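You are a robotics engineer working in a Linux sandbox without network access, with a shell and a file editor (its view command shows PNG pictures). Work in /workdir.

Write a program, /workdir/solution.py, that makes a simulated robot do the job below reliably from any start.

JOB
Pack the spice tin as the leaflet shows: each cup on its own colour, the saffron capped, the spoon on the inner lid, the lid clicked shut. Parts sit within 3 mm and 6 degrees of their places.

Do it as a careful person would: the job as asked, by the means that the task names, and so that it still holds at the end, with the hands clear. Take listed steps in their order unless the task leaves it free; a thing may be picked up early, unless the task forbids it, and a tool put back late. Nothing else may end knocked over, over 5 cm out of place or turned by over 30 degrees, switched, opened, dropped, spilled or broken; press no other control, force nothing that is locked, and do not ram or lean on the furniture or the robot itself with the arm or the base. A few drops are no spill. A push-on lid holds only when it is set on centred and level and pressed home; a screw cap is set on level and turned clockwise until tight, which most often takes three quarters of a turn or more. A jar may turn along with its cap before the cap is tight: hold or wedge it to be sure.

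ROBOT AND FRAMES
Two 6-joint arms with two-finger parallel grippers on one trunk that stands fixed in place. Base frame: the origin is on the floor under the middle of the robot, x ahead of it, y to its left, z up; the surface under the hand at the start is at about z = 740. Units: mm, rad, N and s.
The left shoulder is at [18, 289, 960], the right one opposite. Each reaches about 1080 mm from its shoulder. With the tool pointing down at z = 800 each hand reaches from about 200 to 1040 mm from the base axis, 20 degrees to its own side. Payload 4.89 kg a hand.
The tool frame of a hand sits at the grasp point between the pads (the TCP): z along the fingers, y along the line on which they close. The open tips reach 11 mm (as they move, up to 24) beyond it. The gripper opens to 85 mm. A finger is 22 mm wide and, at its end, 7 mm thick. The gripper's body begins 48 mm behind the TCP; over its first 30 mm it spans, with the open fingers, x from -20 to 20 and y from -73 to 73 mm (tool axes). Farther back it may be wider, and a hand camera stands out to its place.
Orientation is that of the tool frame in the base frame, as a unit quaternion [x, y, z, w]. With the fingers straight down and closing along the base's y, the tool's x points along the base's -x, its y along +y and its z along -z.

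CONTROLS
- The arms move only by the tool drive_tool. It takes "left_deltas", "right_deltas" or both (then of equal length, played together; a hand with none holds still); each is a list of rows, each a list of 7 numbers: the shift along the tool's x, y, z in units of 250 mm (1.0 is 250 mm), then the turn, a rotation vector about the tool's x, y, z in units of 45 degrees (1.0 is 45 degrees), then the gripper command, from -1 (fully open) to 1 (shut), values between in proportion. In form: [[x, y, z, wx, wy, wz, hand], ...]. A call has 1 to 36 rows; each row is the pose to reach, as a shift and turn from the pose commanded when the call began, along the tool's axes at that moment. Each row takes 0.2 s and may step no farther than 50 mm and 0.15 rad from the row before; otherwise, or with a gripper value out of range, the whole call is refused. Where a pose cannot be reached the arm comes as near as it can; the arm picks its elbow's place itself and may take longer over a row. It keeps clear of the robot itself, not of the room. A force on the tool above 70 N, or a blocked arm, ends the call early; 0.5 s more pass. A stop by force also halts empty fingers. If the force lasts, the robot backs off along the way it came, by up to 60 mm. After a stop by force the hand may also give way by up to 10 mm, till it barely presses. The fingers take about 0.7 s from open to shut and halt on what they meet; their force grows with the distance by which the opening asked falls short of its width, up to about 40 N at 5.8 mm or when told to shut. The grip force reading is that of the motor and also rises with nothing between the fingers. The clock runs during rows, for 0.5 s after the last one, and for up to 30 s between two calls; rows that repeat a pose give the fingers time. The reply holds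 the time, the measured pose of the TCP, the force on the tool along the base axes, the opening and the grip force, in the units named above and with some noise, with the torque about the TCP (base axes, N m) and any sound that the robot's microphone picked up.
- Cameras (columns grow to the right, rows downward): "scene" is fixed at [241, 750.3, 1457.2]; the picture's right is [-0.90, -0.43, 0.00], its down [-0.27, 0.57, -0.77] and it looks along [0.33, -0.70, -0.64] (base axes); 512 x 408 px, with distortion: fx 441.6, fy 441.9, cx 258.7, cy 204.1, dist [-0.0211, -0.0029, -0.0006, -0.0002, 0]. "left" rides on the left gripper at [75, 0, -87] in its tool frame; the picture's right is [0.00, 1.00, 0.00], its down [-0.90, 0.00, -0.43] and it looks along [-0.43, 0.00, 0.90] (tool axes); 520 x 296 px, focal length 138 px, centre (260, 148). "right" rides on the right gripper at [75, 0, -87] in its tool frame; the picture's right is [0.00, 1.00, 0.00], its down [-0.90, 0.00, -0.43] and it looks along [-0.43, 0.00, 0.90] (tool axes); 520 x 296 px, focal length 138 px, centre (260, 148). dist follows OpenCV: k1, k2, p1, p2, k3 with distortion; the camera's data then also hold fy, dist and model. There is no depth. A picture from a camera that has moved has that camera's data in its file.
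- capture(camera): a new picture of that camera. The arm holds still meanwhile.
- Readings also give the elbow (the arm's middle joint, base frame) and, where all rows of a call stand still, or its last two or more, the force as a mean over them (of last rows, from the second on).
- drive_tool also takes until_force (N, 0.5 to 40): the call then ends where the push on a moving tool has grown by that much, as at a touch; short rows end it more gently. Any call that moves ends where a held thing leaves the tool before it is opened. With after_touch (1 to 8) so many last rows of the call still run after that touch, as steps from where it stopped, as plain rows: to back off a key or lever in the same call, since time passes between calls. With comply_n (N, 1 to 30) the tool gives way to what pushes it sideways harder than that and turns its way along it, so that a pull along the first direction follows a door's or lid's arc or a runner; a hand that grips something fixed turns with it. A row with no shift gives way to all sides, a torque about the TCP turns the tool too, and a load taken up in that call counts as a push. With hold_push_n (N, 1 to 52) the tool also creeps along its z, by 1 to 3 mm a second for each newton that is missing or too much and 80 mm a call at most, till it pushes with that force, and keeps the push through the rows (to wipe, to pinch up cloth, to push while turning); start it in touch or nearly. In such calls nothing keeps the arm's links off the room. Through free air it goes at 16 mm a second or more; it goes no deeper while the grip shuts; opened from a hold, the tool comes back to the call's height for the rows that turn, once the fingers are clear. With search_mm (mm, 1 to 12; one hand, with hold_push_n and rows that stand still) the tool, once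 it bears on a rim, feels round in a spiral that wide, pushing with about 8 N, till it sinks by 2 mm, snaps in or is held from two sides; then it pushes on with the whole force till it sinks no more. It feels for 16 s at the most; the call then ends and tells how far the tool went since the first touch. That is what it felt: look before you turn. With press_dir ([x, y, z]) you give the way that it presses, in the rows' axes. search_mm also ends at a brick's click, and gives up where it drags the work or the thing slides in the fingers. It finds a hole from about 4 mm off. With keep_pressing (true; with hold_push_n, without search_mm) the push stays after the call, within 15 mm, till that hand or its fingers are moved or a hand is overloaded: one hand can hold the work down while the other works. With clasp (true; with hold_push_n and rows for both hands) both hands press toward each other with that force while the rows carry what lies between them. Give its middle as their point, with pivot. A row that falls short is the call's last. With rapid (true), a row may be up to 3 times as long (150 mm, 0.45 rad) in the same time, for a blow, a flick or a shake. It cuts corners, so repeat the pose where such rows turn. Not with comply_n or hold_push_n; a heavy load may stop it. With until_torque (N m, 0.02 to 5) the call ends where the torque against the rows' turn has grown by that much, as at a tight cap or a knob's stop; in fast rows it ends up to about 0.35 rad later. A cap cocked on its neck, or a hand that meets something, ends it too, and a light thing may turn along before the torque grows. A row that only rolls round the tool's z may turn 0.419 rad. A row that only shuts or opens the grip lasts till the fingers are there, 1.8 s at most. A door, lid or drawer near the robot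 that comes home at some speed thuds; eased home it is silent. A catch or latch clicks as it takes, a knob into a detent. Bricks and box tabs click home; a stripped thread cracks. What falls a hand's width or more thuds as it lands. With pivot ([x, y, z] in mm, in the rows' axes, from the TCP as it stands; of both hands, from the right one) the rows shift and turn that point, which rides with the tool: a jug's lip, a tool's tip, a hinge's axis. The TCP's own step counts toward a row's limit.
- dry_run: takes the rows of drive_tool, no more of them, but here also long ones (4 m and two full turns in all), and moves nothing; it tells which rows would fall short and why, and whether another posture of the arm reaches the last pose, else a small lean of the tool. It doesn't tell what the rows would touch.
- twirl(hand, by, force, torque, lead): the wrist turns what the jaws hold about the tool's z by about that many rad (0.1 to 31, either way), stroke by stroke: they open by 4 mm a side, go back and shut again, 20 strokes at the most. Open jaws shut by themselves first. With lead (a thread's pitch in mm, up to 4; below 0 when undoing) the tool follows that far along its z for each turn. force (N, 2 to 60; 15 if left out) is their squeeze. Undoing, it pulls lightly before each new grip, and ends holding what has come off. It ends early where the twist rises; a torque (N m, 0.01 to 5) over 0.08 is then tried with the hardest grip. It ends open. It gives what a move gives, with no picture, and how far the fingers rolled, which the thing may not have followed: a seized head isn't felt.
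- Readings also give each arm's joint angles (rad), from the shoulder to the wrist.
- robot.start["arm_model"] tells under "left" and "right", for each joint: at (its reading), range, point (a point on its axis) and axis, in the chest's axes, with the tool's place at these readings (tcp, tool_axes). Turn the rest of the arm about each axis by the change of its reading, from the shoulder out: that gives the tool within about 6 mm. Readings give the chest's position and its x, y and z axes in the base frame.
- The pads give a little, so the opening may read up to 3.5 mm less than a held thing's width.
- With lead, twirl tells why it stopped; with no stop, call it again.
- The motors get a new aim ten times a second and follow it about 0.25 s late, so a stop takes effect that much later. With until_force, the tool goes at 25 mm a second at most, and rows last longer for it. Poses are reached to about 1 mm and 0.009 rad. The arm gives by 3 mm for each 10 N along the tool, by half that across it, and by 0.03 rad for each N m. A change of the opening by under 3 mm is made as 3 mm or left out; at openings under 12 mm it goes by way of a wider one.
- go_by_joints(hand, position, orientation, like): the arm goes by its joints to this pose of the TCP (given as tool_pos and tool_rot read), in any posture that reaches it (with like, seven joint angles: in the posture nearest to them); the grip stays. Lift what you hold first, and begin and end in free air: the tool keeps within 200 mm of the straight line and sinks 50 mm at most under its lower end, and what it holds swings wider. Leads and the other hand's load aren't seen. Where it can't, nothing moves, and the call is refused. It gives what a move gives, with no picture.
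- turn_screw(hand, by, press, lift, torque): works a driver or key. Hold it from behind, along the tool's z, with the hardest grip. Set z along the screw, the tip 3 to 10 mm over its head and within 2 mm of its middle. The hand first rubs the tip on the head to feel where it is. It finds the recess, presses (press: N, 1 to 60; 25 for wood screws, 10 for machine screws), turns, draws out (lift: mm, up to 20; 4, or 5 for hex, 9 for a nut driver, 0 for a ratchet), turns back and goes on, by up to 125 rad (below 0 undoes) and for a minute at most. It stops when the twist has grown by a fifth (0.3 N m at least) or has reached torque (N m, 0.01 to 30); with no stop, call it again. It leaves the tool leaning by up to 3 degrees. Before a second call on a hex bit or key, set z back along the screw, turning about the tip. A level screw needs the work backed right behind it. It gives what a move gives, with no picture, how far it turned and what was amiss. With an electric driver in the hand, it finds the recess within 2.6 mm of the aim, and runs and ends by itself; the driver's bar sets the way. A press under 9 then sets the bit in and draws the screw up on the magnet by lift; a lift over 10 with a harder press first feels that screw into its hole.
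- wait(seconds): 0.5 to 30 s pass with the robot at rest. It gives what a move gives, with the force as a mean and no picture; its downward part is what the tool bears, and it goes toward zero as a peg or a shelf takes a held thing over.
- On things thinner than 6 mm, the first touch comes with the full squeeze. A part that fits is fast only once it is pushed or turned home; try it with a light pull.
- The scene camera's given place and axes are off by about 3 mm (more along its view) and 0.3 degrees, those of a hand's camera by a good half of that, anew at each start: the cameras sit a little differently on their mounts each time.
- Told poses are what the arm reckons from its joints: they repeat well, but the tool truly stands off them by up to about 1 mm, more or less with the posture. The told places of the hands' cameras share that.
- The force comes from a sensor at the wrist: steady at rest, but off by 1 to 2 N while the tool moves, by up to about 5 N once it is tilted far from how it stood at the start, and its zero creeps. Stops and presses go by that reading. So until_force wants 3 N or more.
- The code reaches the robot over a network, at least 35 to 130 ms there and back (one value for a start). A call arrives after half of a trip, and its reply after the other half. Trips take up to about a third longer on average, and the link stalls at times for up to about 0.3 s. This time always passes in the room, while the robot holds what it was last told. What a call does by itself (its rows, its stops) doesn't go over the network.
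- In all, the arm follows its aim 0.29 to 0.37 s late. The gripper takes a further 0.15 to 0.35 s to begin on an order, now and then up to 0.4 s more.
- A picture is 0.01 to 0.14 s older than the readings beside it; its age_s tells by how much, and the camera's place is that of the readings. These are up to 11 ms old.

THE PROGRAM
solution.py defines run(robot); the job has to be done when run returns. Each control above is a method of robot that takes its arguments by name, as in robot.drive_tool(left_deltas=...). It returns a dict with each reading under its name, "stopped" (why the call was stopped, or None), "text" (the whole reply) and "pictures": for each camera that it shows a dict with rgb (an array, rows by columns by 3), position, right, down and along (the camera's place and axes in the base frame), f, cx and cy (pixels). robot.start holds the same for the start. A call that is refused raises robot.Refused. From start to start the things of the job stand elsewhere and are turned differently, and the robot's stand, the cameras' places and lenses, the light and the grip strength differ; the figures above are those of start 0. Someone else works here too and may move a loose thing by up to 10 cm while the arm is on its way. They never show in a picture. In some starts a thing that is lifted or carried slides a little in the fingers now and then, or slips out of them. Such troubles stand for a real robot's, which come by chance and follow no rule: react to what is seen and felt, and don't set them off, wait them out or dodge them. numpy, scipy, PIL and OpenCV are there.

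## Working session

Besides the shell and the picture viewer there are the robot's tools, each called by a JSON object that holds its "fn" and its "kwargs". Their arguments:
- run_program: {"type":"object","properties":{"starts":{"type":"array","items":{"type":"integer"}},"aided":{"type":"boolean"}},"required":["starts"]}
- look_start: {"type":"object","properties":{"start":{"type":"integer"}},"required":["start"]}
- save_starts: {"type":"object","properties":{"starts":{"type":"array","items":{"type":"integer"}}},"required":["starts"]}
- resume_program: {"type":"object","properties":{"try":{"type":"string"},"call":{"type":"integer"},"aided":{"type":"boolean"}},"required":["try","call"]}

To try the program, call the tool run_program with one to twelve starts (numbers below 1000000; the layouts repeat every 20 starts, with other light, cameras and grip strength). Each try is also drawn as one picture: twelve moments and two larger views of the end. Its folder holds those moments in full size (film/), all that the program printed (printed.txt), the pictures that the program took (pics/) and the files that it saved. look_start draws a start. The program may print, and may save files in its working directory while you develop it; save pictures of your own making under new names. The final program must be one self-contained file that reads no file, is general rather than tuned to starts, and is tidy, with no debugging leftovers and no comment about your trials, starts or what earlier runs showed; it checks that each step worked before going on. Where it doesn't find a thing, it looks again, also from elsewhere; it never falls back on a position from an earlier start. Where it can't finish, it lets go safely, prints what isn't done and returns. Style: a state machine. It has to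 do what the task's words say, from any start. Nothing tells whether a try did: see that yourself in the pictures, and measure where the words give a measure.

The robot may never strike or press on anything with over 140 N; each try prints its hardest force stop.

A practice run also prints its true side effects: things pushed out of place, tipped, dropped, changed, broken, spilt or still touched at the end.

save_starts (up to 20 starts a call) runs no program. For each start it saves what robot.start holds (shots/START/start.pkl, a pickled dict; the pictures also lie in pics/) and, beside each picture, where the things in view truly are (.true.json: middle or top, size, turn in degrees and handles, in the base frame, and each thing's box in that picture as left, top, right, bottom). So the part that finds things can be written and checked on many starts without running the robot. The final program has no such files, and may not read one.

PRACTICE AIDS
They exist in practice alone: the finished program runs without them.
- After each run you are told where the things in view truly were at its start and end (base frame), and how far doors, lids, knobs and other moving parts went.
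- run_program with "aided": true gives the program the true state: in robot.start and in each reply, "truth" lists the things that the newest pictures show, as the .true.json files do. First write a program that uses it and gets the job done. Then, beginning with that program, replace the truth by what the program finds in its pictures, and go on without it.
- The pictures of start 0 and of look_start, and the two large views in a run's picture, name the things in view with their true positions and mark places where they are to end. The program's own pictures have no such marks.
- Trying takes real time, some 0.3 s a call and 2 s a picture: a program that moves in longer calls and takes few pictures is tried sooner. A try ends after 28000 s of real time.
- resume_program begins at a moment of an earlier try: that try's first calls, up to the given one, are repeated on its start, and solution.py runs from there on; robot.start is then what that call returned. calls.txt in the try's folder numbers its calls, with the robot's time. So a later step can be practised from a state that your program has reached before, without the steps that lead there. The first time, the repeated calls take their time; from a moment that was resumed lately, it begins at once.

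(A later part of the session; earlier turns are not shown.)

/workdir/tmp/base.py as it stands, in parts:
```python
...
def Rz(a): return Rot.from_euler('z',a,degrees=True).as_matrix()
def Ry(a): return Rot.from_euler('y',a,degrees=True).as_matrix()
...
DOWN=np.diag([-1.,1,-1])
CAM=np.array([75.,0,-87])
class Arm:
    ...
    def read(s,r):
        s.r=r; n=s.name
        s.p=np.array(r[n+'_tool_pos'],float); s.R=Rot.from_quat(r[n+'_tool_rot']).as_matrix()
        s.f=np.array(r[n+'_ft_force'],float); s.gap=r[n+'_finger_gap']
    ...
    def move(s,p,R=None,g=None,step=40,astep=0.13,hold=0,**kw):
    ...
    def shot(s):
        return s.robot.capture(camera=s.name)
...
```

View /workdir/tmp/a.png

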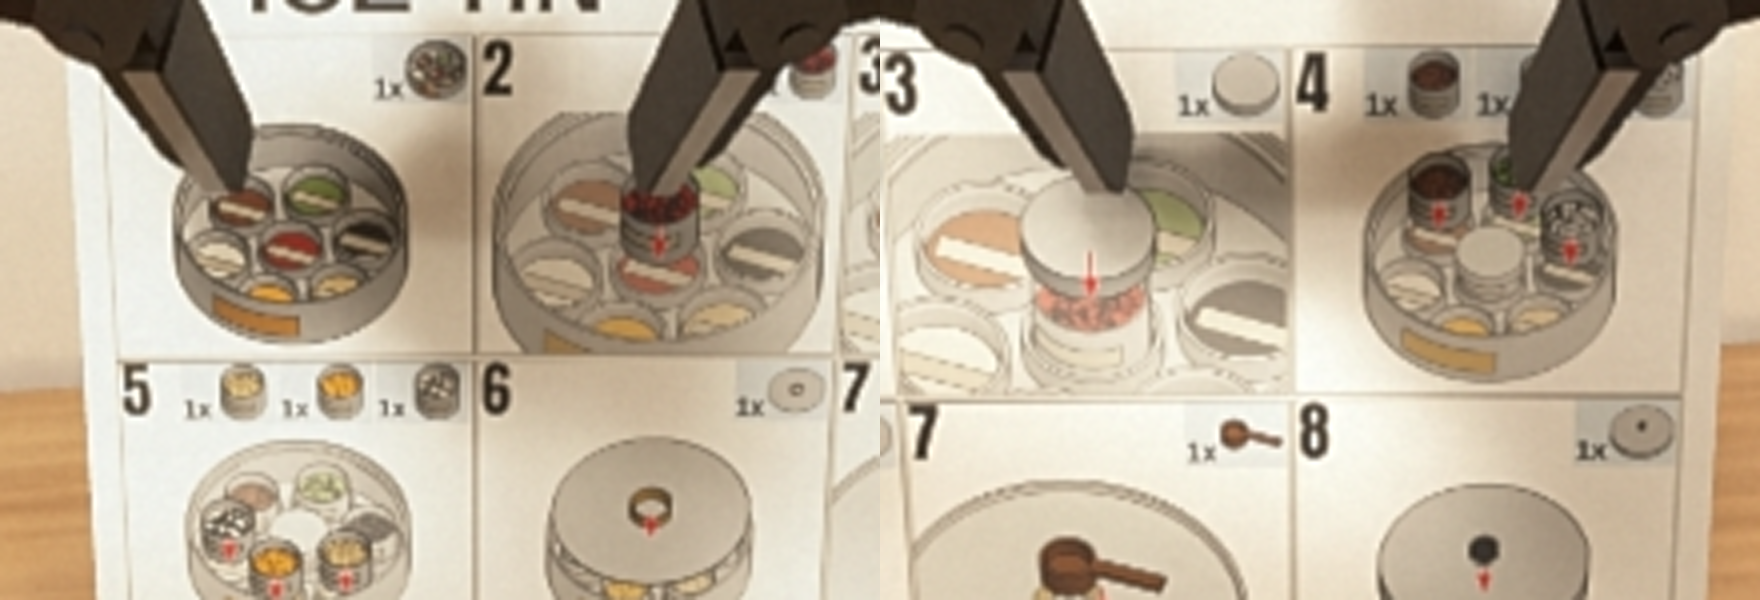

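View /workdir/tmp/b.png

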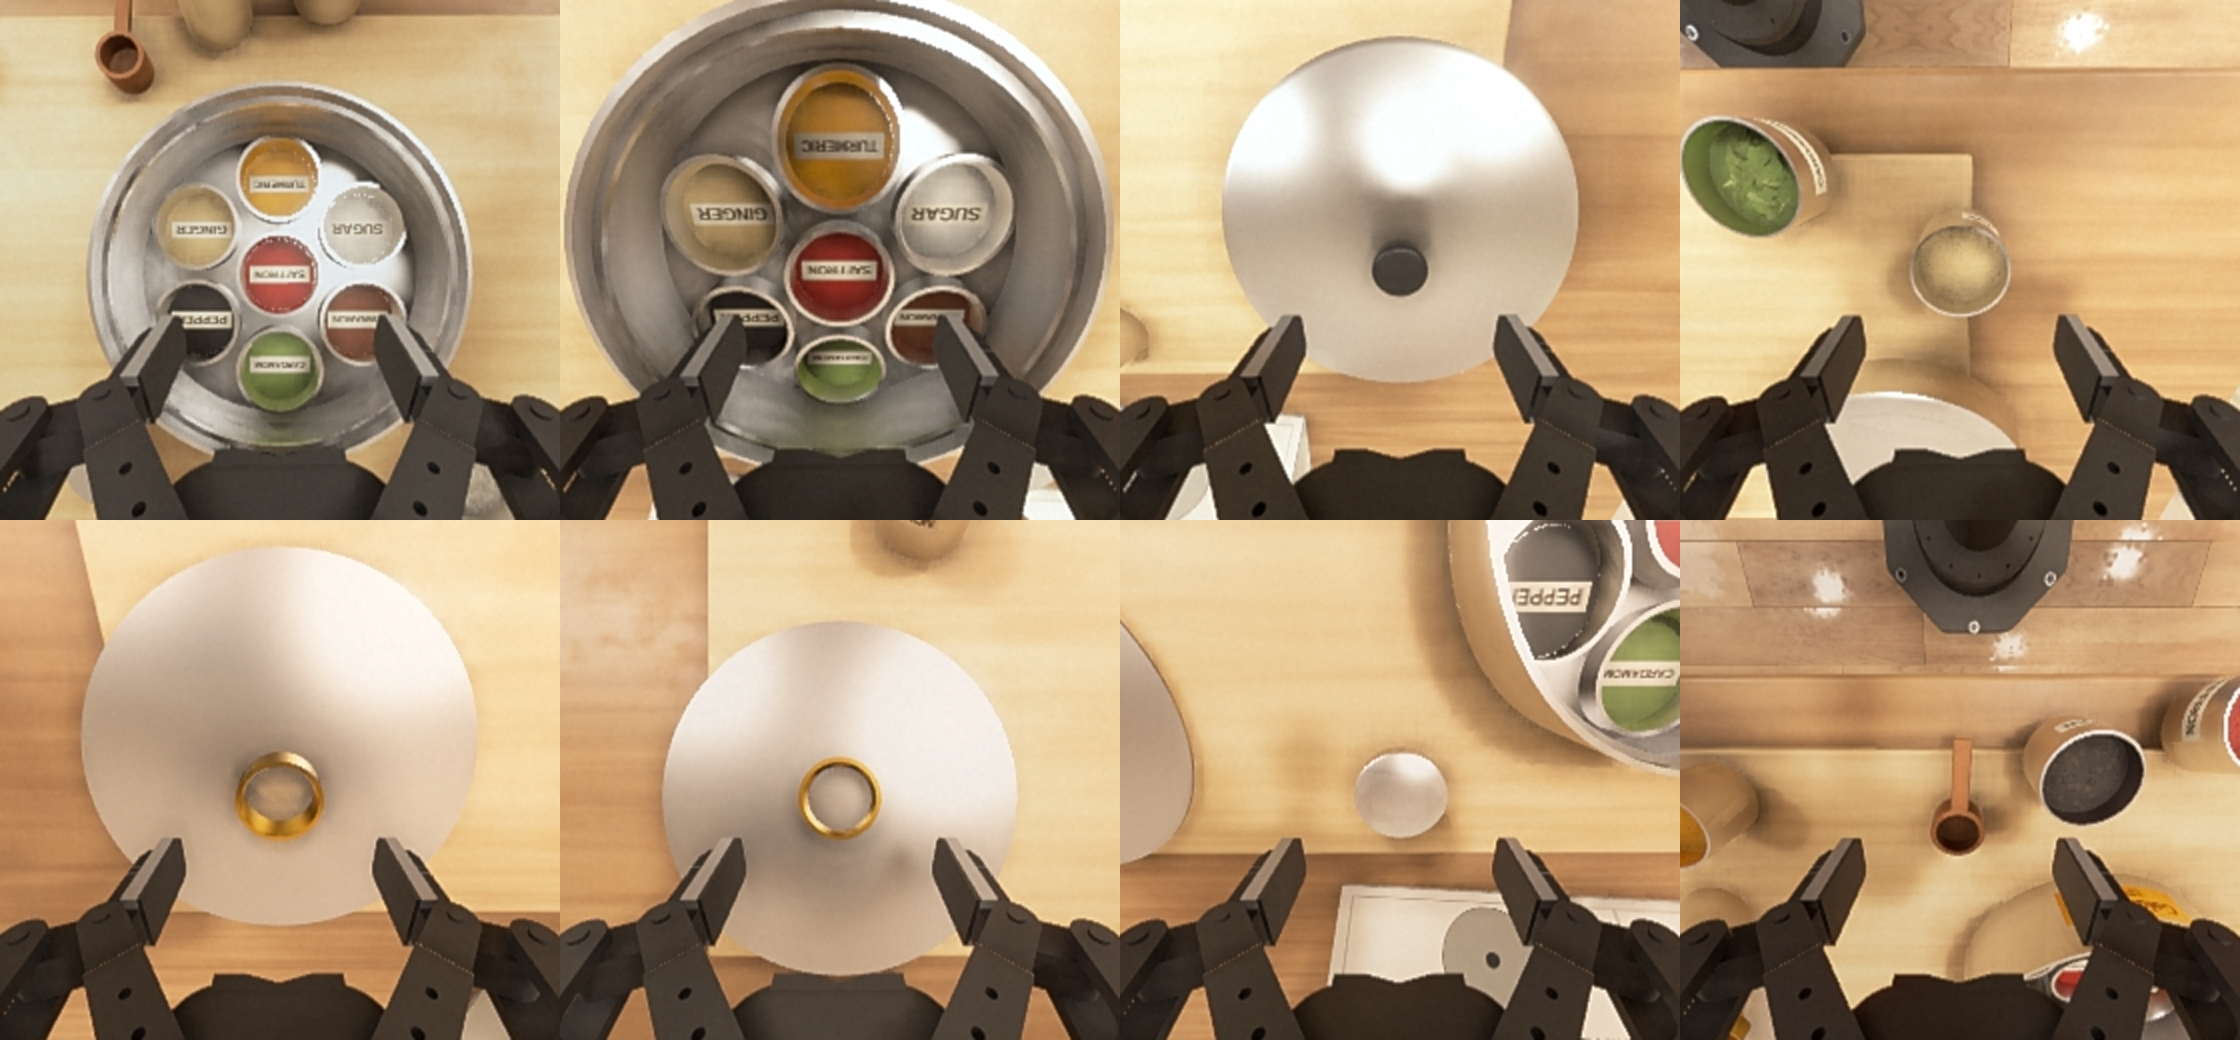

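```bash
cd /workdir; cat > tmp/vis.py <<'E'
import cv2,json,numpy as np
def load(path):
    d=json.load(open(path+'.json')); d={k:(np.array(v) if isinstance(v,list) else v) for k,v in d.items()}
    d['rgb']=cv2.imread(path+'.png')[:,:,::-1].copy(); return d
def proj(p,X):
    d=np.asarray(X,float)-p['position']; z=d@p['along']
    return np.stack([p['cx']+p['f']*(d@p['right'])/z,p['cy']+p['f']*(d@p['down'])/z],-1)
def rect(p,c,half,res,grid=10):
    n=int(2*half/res); a=(np.arange(n)-n/2+.5)*res
    X=np.stack([c[0]-a[:,None]+0*a[None],c[1]-a[None]+0*a[:,None],np.full((n,n),c[2])],-1)
    uv=proj(p,X).astype(np.float32)-0.5
    im=cv2.remap(p['rgb'][:,:,::-1].copy(),uv[...,0],uv[...,1],cv2.INTER_CUBIC)
    if grid:
        for k in range(-int(half//grid),int(half//grid)+1):
            q=int(round(n/2+k*grid/res-.5)); L=8 if k%5 else 16
            cv2.line(im,(q,n//2-L//2),(q,n//2+L//2),(255,0,0),1); cv2.line(im,(n//2-L//2,q),(n//2+L//2,q),(255,0,0),1)
    return im
E
python3 - <<'E'
import sys; sys.path.insert(0,'tmp')
from vis import *
d='runs/002_start4/pics/'
a=load(d+'023_left'); b=load(d+'025_left')
cv2.imwrite('tmp/a.png',np.hstack([rect(a,(540,60,766),110,0.25),rect(b,(540,60,766),110,0.25)]))
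E
```

```text
(no output)
```

View /workdir/tmp/a.png

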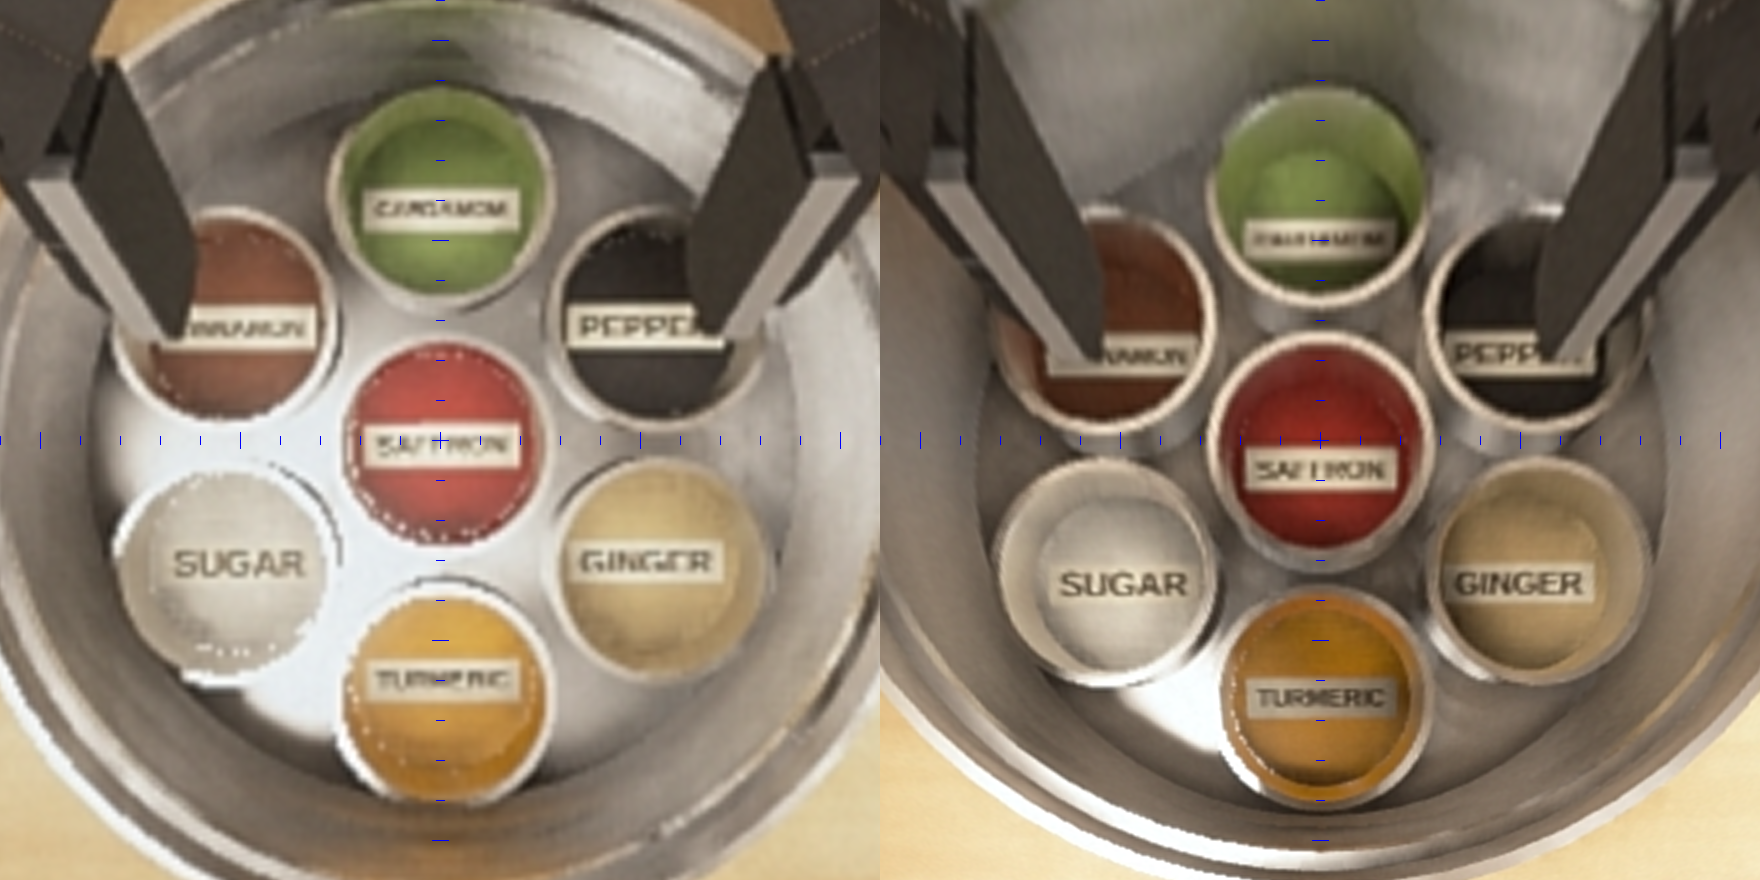

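```bash
cd /workdir; cat tmp/base.py > solution.py; cat >> solution.py <<'E'
def look(A,tgt,az,el,dist):
    # camera looks at tgt, heading az, depression el
    Rr=Rz(az)@Ry(el-64.5)@DOWN
    along=Rr@np.array([-0.43,0,0.903])
    cam=np.array(tgt,float)-along*dist
    r=A.move(cam-Rr@CAM,Rr); print('look',r['stopped'],A.p)
    return A.shot()
def run(robot):
    L=Arm(robot,'left'); R=Arm(robot,'right')
    R.move([450,-450,1050],DOWN)
    L.move([480,255,850],Rz(90)@DOWN)
    for gap in [85,70,60,54,48,40,30,20,10,0]:
        L.move([480,255,782],g=1-2*gap/85,hold=6)
        r=L.move([480,255,755],step=1.0,until_force=3)
        r2=robot.wait(seconds=0.5); L.read(r2)
        print(gap,L.gap,r['stopped'],L.p,L.f, r2['left_grip_force'])
    print(r['text'])
    L.move([480,255,900],DOWN,g=-1)
    # lid
    look(L,[593,412,790],90,30,230) if 0 else None
    L.move([593,412,900],DOWN)
    L.move([593,412,812],DOWN,g=1-2*50/85,hold=2)
    L.shot()
    r=L.move(L.cp,g=1); print(r['text'])
    L.shot()
    r=L.move([593,412,900]); r=robot.wait(seconds=0.5); print(r['text'])
    L.shot()
    L.move([520,130,1100],Rz(-90)@DOWN if 0 else DOWN)
    R.move([450,-300,1100])
    look(R,[520,130,1075],90,0,260)
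    look(R,[520,130,1075],90,-25,230)
    R.move([450,-300,1100],DOWN)
    L.move([593,412,900])
    r=L.move([593,412,820]); r=L.move([593,412,805],step=1.5,until_force=4); print(r['text'])
    L.move(L.cp,g=-1); L.move([593,412,950])
    # cap
    R.move([670,-60,900],Rz(-40)@DOWN)
    R.move([670,-60,772],g=1-2*68/85,hold=2)
    R.shot()
    for gap in [54,52,49,46,40,0]:
        r=R.move(R.cp,g=1-2*gap/85,hold=3); print(gap,R.gap,r['right_grip_force'])
    R.shot()
    R.move([670,-60,900]); R.shot()
    R.move([520,-60,1050],DOWN)
    L.move([480,300,1100])
    look(L,[520,-60,1035],-90,0,150)
    look(L,[520,-60,1035],-90,-25,170)
    L.move([480,300,1100],DOWN)
    R.move([670,-60,900],Rz(-40)@DOWN)
    R.move([670,-60,780]); r=R.move([670,-60,765],step=1.5,until_force=4); print(r['text'])
    R.move(R.cp,g=1-2*68/85); R.move([670,-60,950]);R.move([500,-300,1000],DOWN,g=-1)
E
```

```text
(no output)
```

{"fn": "run_program", "kwargs": {"starts": [4], "aided": true}}

```text
start 4: the program ran to its end; ended at 149 s after 78 calls; force stops 0; side effects: none; picture: runs/003_start4/film.png
truly, at the start (base frame, mm): turmeric cup middle [380.0, -194.0, 770.0], turned -23.0 degrees; ginger cup middle [401.0, 463.0, 770.0], turned -142.0 degrees; pepper cup middle [354.0, 17.0, 770.0], turned -106.0 degrees; cardamom cup middle [359.0, 373.0, 770.0], turned -147.0 degrees; cinnamon cup middle [477.0, -230.0, 770.0], turned 44.0 degrees; sugar cup middle [670.0, 180.0, 770.0], turned -83.0 degrees; saffron cup middle [334.0, 95.0, 766.0], turned -33.0 degrees; flat inner lid middle [631.0, -276.0, 758.0], turned 95.0 degrees; spice spoon middle [375.0, -44.0, 760.0], turned 177.0 degrees; small cup lid middle [670.0, -60.0, 756.0], turned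 90.0 degrees; spice tin lid middle [593.0, 412.0, 779.0], turned 35.0 degrees; spice tin middle [540.0, 60.0, 779.0], turned -90.0 degrees; spice board middle [535.0, 60.0, 745.0], turned -90.0 degrees; spice tin leaflet middle [863.0, 98.0, 873.0], turned -94.0 degrees
truly, at the end (base frame, mm): turmeric cup middle [380.0, -194.0, 770.0], turned -23.0 degrees; ginger cup middle [401.0, 463.0, 770.0], turned -142.0 degrees; pepper cup middle [354.0, 17.0, 770.0], turned -106.0 degrees; cardamom cup middle [359.0, 373.0, 770.0], turned -147.0 degrees; cinnamon cup middle [477.0, -230.0, 770.0], turned 44.0 degrees; sugar cup middle [670.0, 180.0, 770.0], turned -83.0 degrees; saffron cup middle [333.0, 95.0, 766.0], turned -33.0 degrees; flat inner lid middle [631.0, -276.0, 758.0], turned 95.0 degrees; spice spoon middle [375.0, -44.0, 760.0], turned 177.0 degrees; small cup lid middle [670.0, -60.0, 756.0], turned 89.0 degrees; spice tin lid middle [593.0, 413.0, 779.0], turned 35.0 degrees; spice tin middle [540.0, 60.0, 779.0], turned -90.0 degrees; spice board middle [535.0, 60.0, 745.0], turned -90.0 degrees
 1049.9]
right_tool_rot: [-0.001, 1.0, 0.0, 0.0]
right_ft_force: [0.6, 0.0, 0.3]
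right_mean force: [0.55, -0.04, 0.36]
right_wrist_torque: [0.01, 0.07, 0.0]
right_finger_gap: 85.2
right_grip_force: 0.0
right_joint angles: [-0.426, -0.281, 0.0, 2.047, 1.768, 1.571, -0.428]
right_elbow: [-44.0, -364.8, 1367.9]
chest position: [-0.1, -0.1, 959.7]
chest axes: [[1.0, 0.0, 0.0], [0.0, 1.0, 0.0], [0.0, 0.0, 1.0]]
look None [ 519.7  -18.8 1104.7]
look None [ 518.4    9.1 1051.8]
t: 103.3
left_tool_pos: [592.7, 412.5, 812.0]
left_tool_rot: [-0.001, 1.0, -0.001, 0.0]
left_ft_force: [-0.1, 0.2, -2.0]
left_wrist_torque: [-0.06, -0.02, 0.0]
left_finger_gap: 29.5
left_grip_force: 39.0
left_joint angles: [-0.241, 0.391, 0.0, 2.047, 2.436, 1.569, -0.239]
left_elbow: [218.9, 452.0, 1353.1]
right_tool_pos: [449.1, -299.8, 1100.4]
right_tool_rot: [-0.002, 1.0, -0.001, 0.002]
right_ft_force: [0.3, 0.2, 0.2]
right_wrist_torque: [-0.02, 0.04, 0.01]
right_finger_gap: 85.2
right_grip_force: 0.0
right_joint angles: [-0.035, -0.255, 0.0, 1.899, 1.648, 1.573, -0.038]
right_elbow: [-47.1, -409.0, 1370.9]
left joints allow a turn about the tool's z of: [2.793, -3.142]
chest position: [0.0, -0.1, 959.7]
chest axes: [[1.0, 0.0, -0.0001], [0.0, 1.0, 0.0], [0.0001, 0.0, 1.0]]
stopped in row 8 (left hand): the force on the tool changed by as much as was asked; the commanded pose now lies on the row's line, as far along as the tool got
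54 54.0 0.1
52 53.2 6.0
49 53.2 14.7
46 53.2 23.2
40 53.2 37.9
0 53.2 38.2
look None [ 520.2  -20.3 1066. ]
look None [ 520.3    6.  1037.9]
t: 143.4
left_tool_pos: [479.8, 300.2, 1100.0]
left_tool_rot: [0.0, 1.0, 0.0, 0.001]
left_ft_force: [0.5, 0.1, -0.2]
left_wrist_torque: [-0.01, 0.05, -0.01]
left_finger_gap: 84.8
left_grip_force: 0.1
left_joint angles: [-0.033, -0.178, 0.0, 1.841, 1.665, 1.571, -0.035]
left_elbow: [-14.9, 410.0, 1378.1]
right_tool_pos: [669.7, -58.9, 772.9]
right_tool_rot: [0.342, 0.94, 0.0, 0.001]
right_ft_force: [0.2, 0.2, 1.5]
right_wrist_torque: [-0.05, -0.01, 0.0]
right_finger_gap: 53.2
right_grip_force: 38.2
right_joint angles: [0.344, 0.766, 0.0, 1.501, 2.269, 1.571, 1.042]
right_elbow: [334.8, -313.8, 1266.1]
right joints allow a turn about the tool's z of: [1.92, -4.014]
chest position: [-0.1, -0.1, 959.7]
chest axes: [[1.0, 0.0, 0.0], [0.0, 1.0, 0.0], [0.0, 0.0, 1.0]]
stopped in row 9 (right hand): the force on the tool changed by as much as was asked; the commanded pose now lies on the row's line, as far along as the tool got
```

```bash
cd /workdir; head -10 runs/003_start4/printed.txt; grep -E "mean force|left_finger_gap|left_grip" runs/003_start4/printed.txt | head -12; ls runs/003_start4/pics/*.png; python3 - <<'E'
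import cv2,glob,numpy as np
fs=sorted(glob.glob('runs/003_start4/pics/*.png'))[3:]
def g(n): return cv2.resize(cv2.imread(n)[30:270,140:380],None,fx=2,fy=2,interpolation=cv2.INTER_CUBIC)
ims=[g(f) for f in fs]
while len(ims)%4: ims.append(ims[0]*0)
ims=[ims[i] for i in (0,1,3,4,5,7,8,9)]
cv2.imwrite('tmp/b.png',np.vstack([np.hstack(ims[i:i+4]) for i in range(0,len(ims),4)]))
E
```

```text
85 85.2 stopped in row 24 (left hand): the force on the tool changed by as much as was asked; the commanded pose now lies on the row's line, as far along as the tool got [480.7 254.6 760.9] [-0.3  0.7  0.2] 0.0
70 70.3 stopped in row 19 (left hand): the force on the tool changed by as much as was asked; the commanded pose now lies on the row's line, as far along as the tool got [480.2 255.2 766.3] [0.  0.3 0.7] 0.1
60 60.4 stopped in row 16 (left hand): the force on the tool changed by as much as was asked; the commanded pose now lies on the row's line, as far along as the tool got [479.9 255.2 768.7] [-0.5  0.4  0.6] 0.0
54 54.4 stopped in row 15 (left hand): the force on the tool changed by as much as was asked; the commanded pose now lies on the row's line, as far along as the tool got [480.3 255.2 770.2] [-0.3  0.1  0.8] 0.0
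48 48.4 stopped in row 13 (left hand): the force on the tool changed by as much as was asked; the commanded pose now lies on the row's line, as far along as the tool got [479.6 254.7 771.3] [-0.5  0.3  0.6] 0.1
40 40.4 stopped in row 12 (left hand): the force on the tool changed by as much as was asked; the commanded pose now lies on the row's line, as far along as the tool got [480.3 255.3 772.5] [-0.1  0.2  0.9] 0.1
30 30.4 stopped in row 11 (left hand): the force on the tool changed by as much as was asked; the commanded pose now lies on the row's line, as far along as the tool got [479.2 255.  773.8] [0.2 0.1 0.2] 0.1
20 20.4 stopped in row 11 (left hand): the force on the tool changed by as much as was asked; the commanded pose now lies on the row's line, as far along as the tool got [480.4 255.4 774.2] [-0.2  0.3  0.3] 0.0
10 10.3 stopped in row 10 (left hand): the force on the tool changed by as much as was asked; the commanded pose now lies on the row's line, as far along as the tool got [479.7 254.9 774.3] [-0.1 -0.1  0.8] 0.1
0 0.0 stopped in row 11 (left hand): the force on the tool changed by as much as was asked; the commanded pose now lies on the row's line, as far along as the tool got [480.2 254.7 773.8] [ 0.  -0.1  1. ] 28.8
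left_finger_gap: 0.0
left_grip_force: 29.3
left_mean force: [-0.14, -0.11, 0.71]
left_finger_gap: 29.5
left_grip_force: 38.6
right_mean force: [0.46, -0.15, 0.21]
left_mean force: [-0.12, -0.14, -2.77]
left_finger_gap: 29.5
left_grip_force: 38.2
right_mean force: [0.55, -0.04, 0.36]
left_finger_gap: 29.5
left_grip_force: 39.0
runs/003_start4/pics/000_left.png
runs/003_start4/pics/000_right.png
runs/003_start4/pics/000_scene.png
runs/003_start4/pics/048_left.png
runs/003_start4/pics/050_left.png
runs/003_start4/pics/054_left.png
runs/003_start4/pics/059_right.png
runs/003_start4/pics/062_right.png
runs/003_start4/pics/073_right.png
runs/003_start4/pics/082_right.png
runs/003_start4/pics/084_right.png
runs/003_start4/pics/089_left.png
runs/003_start4/pics/091_left.png
```

View /workdir/tmp/b.png

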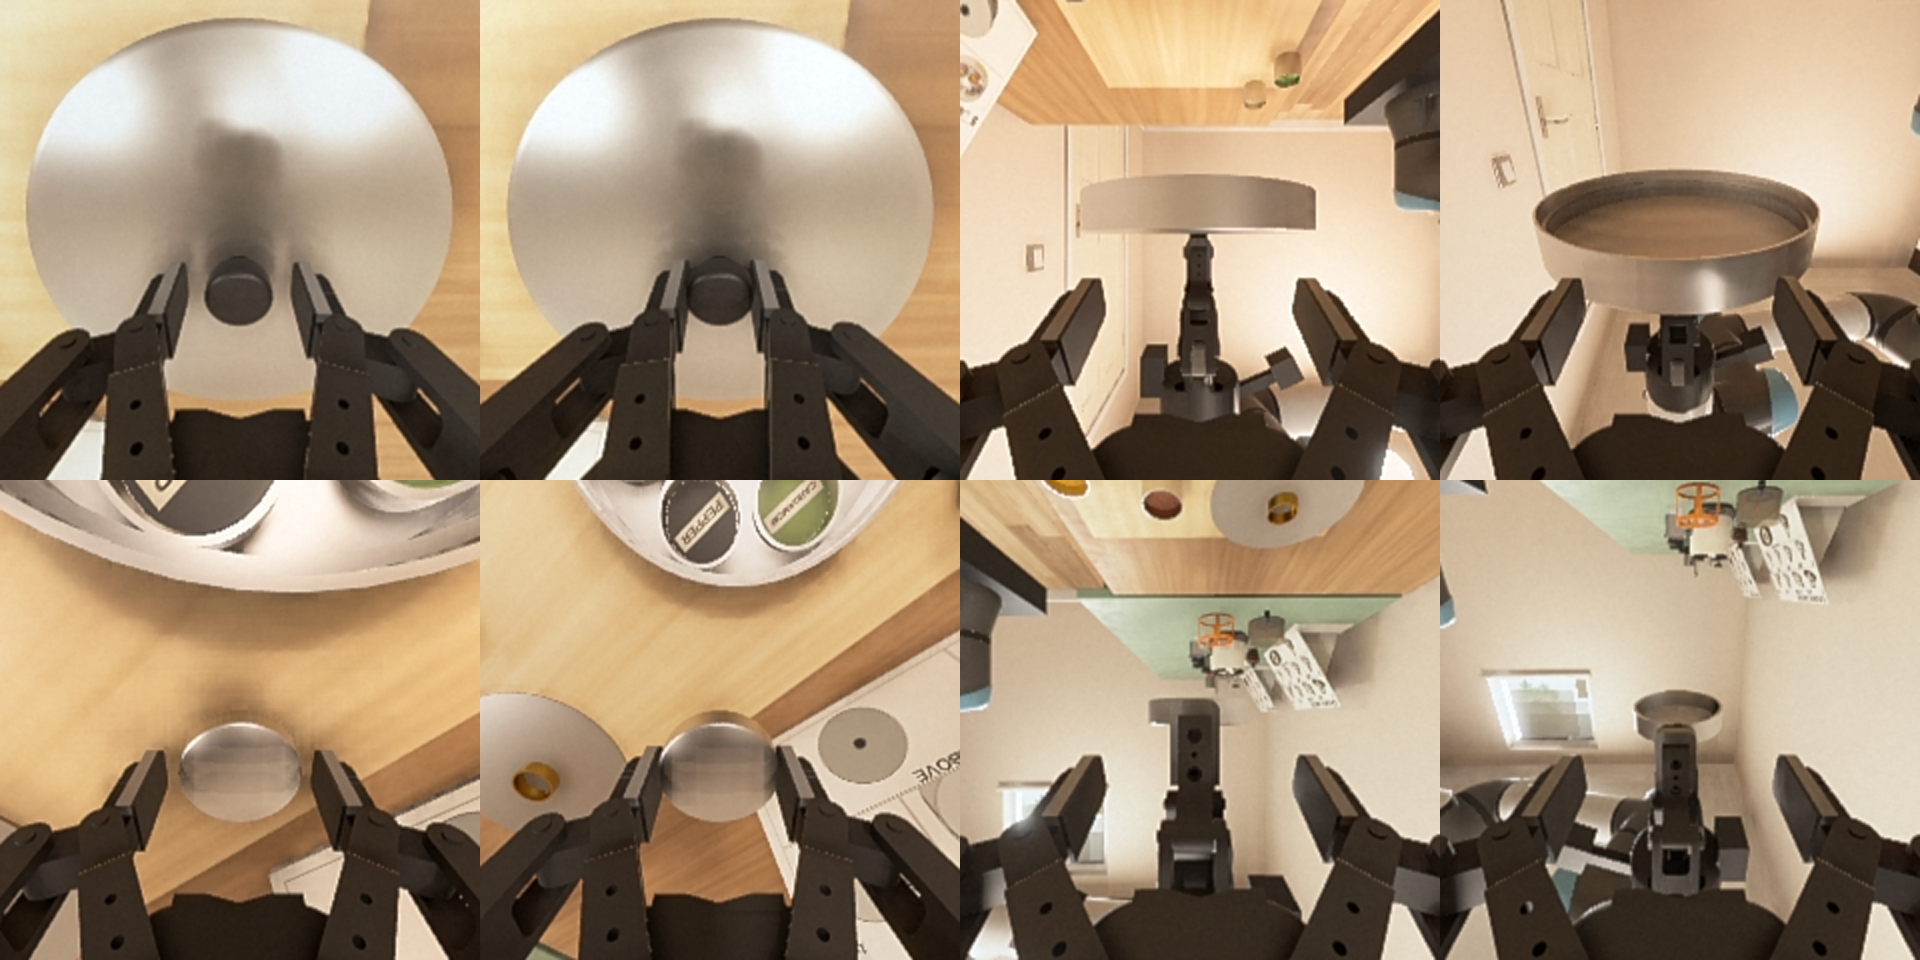

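```bash
cd /workdir; cat tmp/base.py > solution.py; cat >> solution.py <<'E'
G=lambda gap: float(1-2*gap/85)
TIP=lambda gap: np.interp(gap,[0,10,20,30,40,48,54,60,70,85],[24,24.3,24.2,23.8,22.5,21.3,20.2,18.7,16.3,11])
def brief(A,r,tag):
    extra=[l for l in r['text'].split('\n') if not any(l.startswith(k) for k in ('t:','left_','right_','chest','left joints','right joints'))]
    print(tag,'t',r['t'],A.p,A.f,r[A.name+'_wrist_torque'],'gap',A.gap,r[A.name+'_grip_force'],[e[:200] for e in extra])
def T(r,n):
    for t in r['truth']:
        if t['name']==n: return t
def run(robot):
    L=Arm(robot,'left'); R=Arm(robot,'right')
    S=robot.start
    tin=np.array(T(S,'spice tin')['centre'][:2])
    PARK={'left':[430,450,1000],'right':[430,-450,1000]}
    L.move(PARK['left'],DOWN); R.move(PARK['right'],DOWN)
    seats={'saffron':None,'cinnamon':60,'cardamom':0,'pepper':-60,'ginger':-120,'turmeric':180,'sugar':120}
    def cup(n):
        t=T(S,n+' cup'); c=np.array(t['centre']); A=L if c[1]>tin[1] else R
        Rt=Ry(-t['tilt']); ax=Rt[:,2]
        Rg=Rt@DOWN
        p=c+ax*(20-20+TIP(48))
        A.move([p[0],p[1],900],DOWN,g=G(68)); A.move(p+ax*40,Rg); A.shot(); A.move(p,hold=1); 
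        r=A.move(p,g=1); brief(A,r,n+' grip')
        A.move(p+[0,0,30]); A.move([p[0],p[1],870],DOWN)
        a=seats[n]
        s=tin+(0 if a is None else 63*np.array([np.cos(np.radians(a)),np.sin(np.radians(a))]))
        yaw=0 if a is None else (a+90)%180-90
        A.move([s[0],s[1],860],Rz(yaw)@DOWN); A.shot()
        A.move([s[0],s[1],813],hold=1); A.shot()
        r=A.move([s[0],s[1],785],step=2,until_force=4); brief(A,r,n+' down')
        r=A.move(A.cp,g=G(53.5)); brief(A,r,n+' open')
        r=A.move([s[0],s[1],870]); r=A.shot(); print(T(r,n+' cup'),T(r,'spice tin'))
        A.move(PARK[A.name],DOWN,g=-1)
    cup('saffron')
    c=T(S,'small cup lid')['centre']; A=R
    A.move([c[0],c[1],900],Rz(-40)@DOWN,g=G(68)); A.move([c[0],c[1],772],hold=1); A.move(A.cp,g=1); A.move([c[0],c[1],870])
    A.move([*tin,850],DOWN); A.shot(); A.move([*tin,822],hold=1); A.shot()
    r=A.move([*tin,790],step=1,until_force=3); brief(A,r,'cap touch')
    for n in (5,8,12,16,20,25):
        r=A.move(A.cp,hold=5,hold_push_n=n); brief(A,r,'cap push %d'%n); print(T(r,'small cup lid'))
    A.move(A.p,g=G(64)); A.move([*tin,870]); r=A.shot(); print(T(r,'small cup lid'),T(r,'saffron cup'))
    A.move(PARK[A.name],DOWN,g=-1)
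    for n in ('cinnamon','cardamom','pepper','ginger','turmeric','sugar'): cup(n)
    c=T(S,'flat inner lid')['centre']; A=R
    A.move([c[0],c[1],900],DOWN,g=G(60)); A.move([c[0],c[1],755+22.5],hold=1); r=A.move(A.cp,g=1); brief(A,r,'inner grip'); A.move([c[0],c[1],870])
    A.move([*tin,870],DOWN); A.shot(); A.move([*tin,842],hold=1); A.shot()
    r=A.move([*tin,810],step=1,until_force=4); brief(A,r,'inner touch')
    A.move(A.cp,g=G(60)); A.move([*tin,890]); r=A.shot(); print(T(r,'flat inner lid'))
    t=T(S,'spice spoon'); u=np.array([np.cos(np.radians(t['yaw'])),np.sin(np.radians(t['yaw'])),0]); c=np.array(t['centre'])
    p=c+u*18; yaw=t['yaw']-180
    A.move([p[0],p[1],890],Rz(yaw)@DOWN,g=G(30)); A.move([p[0],p[1],820]); A.shot(); A.move([p[0],p[1],759+24],hold=1); r=A.move(A.cp,g=1); brief(A,r,'spoon grip'); A.shot()
    A.move([p[0],p[1],870]); A.move([tin[0],tin[1]-38,870],Rz(90)@DOWN); A.shot()
    A.move([tin[0],tin[1]-38,853],hold=1); A.shot()
    r=A.move([tin[0],tin[1]-38,820],step=1,until_force=3); brief(A,r,'spoon touch')
    A.move(A.cp,g=G(30)); A.move([tin[0],tin[1]-38,890]); r=A.shot(); print(T(r,'spice spoon'))
    A.move(PARK[A.name],DOWN,g=-1)
    c=T(S,'spice tin lid')['centre']; A=L
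    A.move([c[0],c[1],900],DOWN,g=G(55)); A.move([c[0],c[1],812],hold=1); r=A.move(A.cp,g=1); brief(A,r,'lid grip'); A.move([c[0],c[1],910])
    A.move([*tin,910],DOWN); A.shot(); A.move([*tin,878],hold=1); A.shot()
    r=A.move([*tin,840],step=1,until_force=4); brief(A,r,'lid touch')
    for n in (6,10,15,20,25,30,40):
        r=A.move(A.cp,hold=5,hold_push_n=n); brief(A,r,'lid push %d'%n); print(T(r,'spice tin lid'))
    A.move(A.p,g=G(64)); A.move([*tin,920]); r=A.shot(); print(T(r,'spice tin lid'))
    A.move(PARK[A.name],DOWN,g=-1)
E
```

```text
(no output)
```

{"fn": "run_program", "kwargs": {"starts": [4], "aided": true}}

```text
start 4: the program ran to its end; ended at 274 s after 182 calls; force stops 0; side effects: none; picture: runs/004_start4/film.png
truly, at the start (base frame, mm): turmeric cup middle [380.0, -194.0, 770.0], turned -23.0 degrees; ginger cup middle [401.0, 463.0, 770.0], turned -142.0 degrees; pepper cup middle [354.0, 17.0, 770.0], turned -106.0 degrees; cardamom cup middle [359.0, 373.0, 770.0], turned -147.0 degrees; cinnamon cup middle [477.0, -230.0, 770.0], turned 44.0 degrees; sugar cup middle [670.0, 180.0, 770.0], turned -83.0 degrees; saffron cup middle [334.0, 95.0, 766.0], turned -33.0 degrees; flat inner lid middle [631.0, -276.0, 758.0], turned 95.0 degrees; spice spoon middle [375.0, -44.0, 760.0], turned 177.0 degrees; small cup lid middle [670.0, -60.0, 756.0], turned 90.0 degrees; spice tin lid middle [593.0, 412.0, 779.0], turned 35.0 degrees; spice tin middle [540.0, 60.0, 779.0], turned -90.0 degrees; spice board middle [535.0, 60.0, 745.0], turned -90.0 degrees; spice tin leaflet middle [863.0, 98.0, 873.0], turned -94.0 degrees
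truly, at the end (base frame, mm): flat inner lid middle [538.0, 70.0, 808.0], turned 96.0 degrees; spice spoon middle [359.0, -38.0, 760.0], turned 178.0 degrees; spice tin lid middle [538.0, 61.0, 828.0], turned 35.0 degrees; wiper cage middle [570.0, -750.0, 775.0], turned -90.0 degrees
.2  22.1 826.9] [0.3 0.  1.6] [-0.01, 0.03, 0.01] gap 0.0 29.3 ["stopped in row 29 (right hand): the force on the tool changed by as much as was asked; the commanded pose now lies on the row's line, as far along as the tool got"]
{'name': 'spice spoon', 'centre': [359.0, -38.0, 760.0], 'size': [72.0, 32.0, 20.0], 'yaw': 178.0, 'tilt': 0, 'foot_top_z': [750.0, 769.0]}
lid grip t 244.0 [594.6 410.6 812.9] [-0.2  0.5  1.4] [0.15, 0.03, 0.04] gap 29.5 38.5 []
lid touch t 253.4 [539.1  58.9 871.1] [ 0.3  0.5 -1.4] [-0.03, 0.04, 0.01] gap 29.5 39.0 ["stopped in row 4 (left hand): the force on the tool changed by as much as was asked; the commanded pose now lies on the row's line, as far along as the tool got"]
lid push 6 t 255.3 [539.2  58.6 870.9] [-1.   0.2  5.3] [0.12, 0.07, 0.04] gap 29.5 38.6 []
{'name': 'spice tin lid', 'centre': [538.0, 59.0, 837.0], 'size': [207.0, 207.0, 58.0], 'yaw': 35.0, 'tilt': 0, 'foot_top_z': [807.0, 866.0]}
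lid push 10 t 257.3 [539.2  58.5 870.6] [-1.3 -0.1  7.2] [0.18, 0.09, 0.02] gap 29.5 39.0 []
{'name': 'spice tin lid', 'centre': [538.0, 59.0, 837.0], 'size': [207.0, 207.0, 58.0], 'yaw': 35.0, 'tilt': 0, 'foot_top_z': [807.0, 867.0]}
lid push 15 t 259.2 [539.6  58.3 865.9] [ 0.1 -2.1  5.4] [0.15, 0.06, 0.02] gap 29.5 38.5 []
{'name': 'spice tin lid', 'centre': [538.0, 60.0, 833.0], 'size': [207.0, 207.0, 58.0], 'yaw': 35.0, 'tilt': 5, 'foot_top_z': [792.0, 874.0]}
lid push 20 t 261.2 [539.4  57.7 859.7] [-5.3  1.  13.2] [-0.32, 0.1, 0.1] gap 29.5 39.3 []
{'name': 'spice tin lid', 'centre': [538.0, 61.0, 828.0], 'size': [207.0, 207.0, 58.0], 'yaw': 35.0, 'tilt': 9, 'foot_top_z': [776.0, 880.0]}
lid push 25 t 263.1 [539.1  57.6 858.3] [-6.1 -1.6 24.3] [0.13, 0.16, 0.04] gap 29.5 39.1 []
{'name': 'spice tin lid', 'centre': [537.0, 61.0, 828.0], 'size': [207.0, 207.0, 58.0], 'yaw': 35.0, 'tilt': 9, 'foot_top_z': [775.0, 880.0]}
lid push 30 t 265.1 [539.2  57.5 858.1] [-6.7 -1.5 27.3] [0.23, 0.18, 0.11] gap 29.5 38.7 []
{'name': 'spice tin lid', 'centre': [538.0, 61.0, 828.0], 'size': [207.0, 207.0, 58.0], 'yaw': 35.0, 'tilt': 9, 'foot_top_z': [775.0, 880.0]}
lid push 40 t 267.0 [539.4  57.5 857.9] [-6.6  0.3 38.1] [0.36, 0.25, 0.13] gap 29.5 38.3 []
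{'name': 'spice tin lid', 'centre': [538.0, 61.0, 828.0], 'size': [207.0, 207.0, 58.0], 'yaw': 35.0, 'tilt': 9, 'foot_top_z': [775.0, 880.0]}
{'name': 'spice tin lid', 'centre': [538.0, 61.0, 828.0], 'size': [207.0, 207.0, 58.0], 'yaw': 35.0, 'tilt': 10, 'foot_top_z': [775.0, 881.0]}
```

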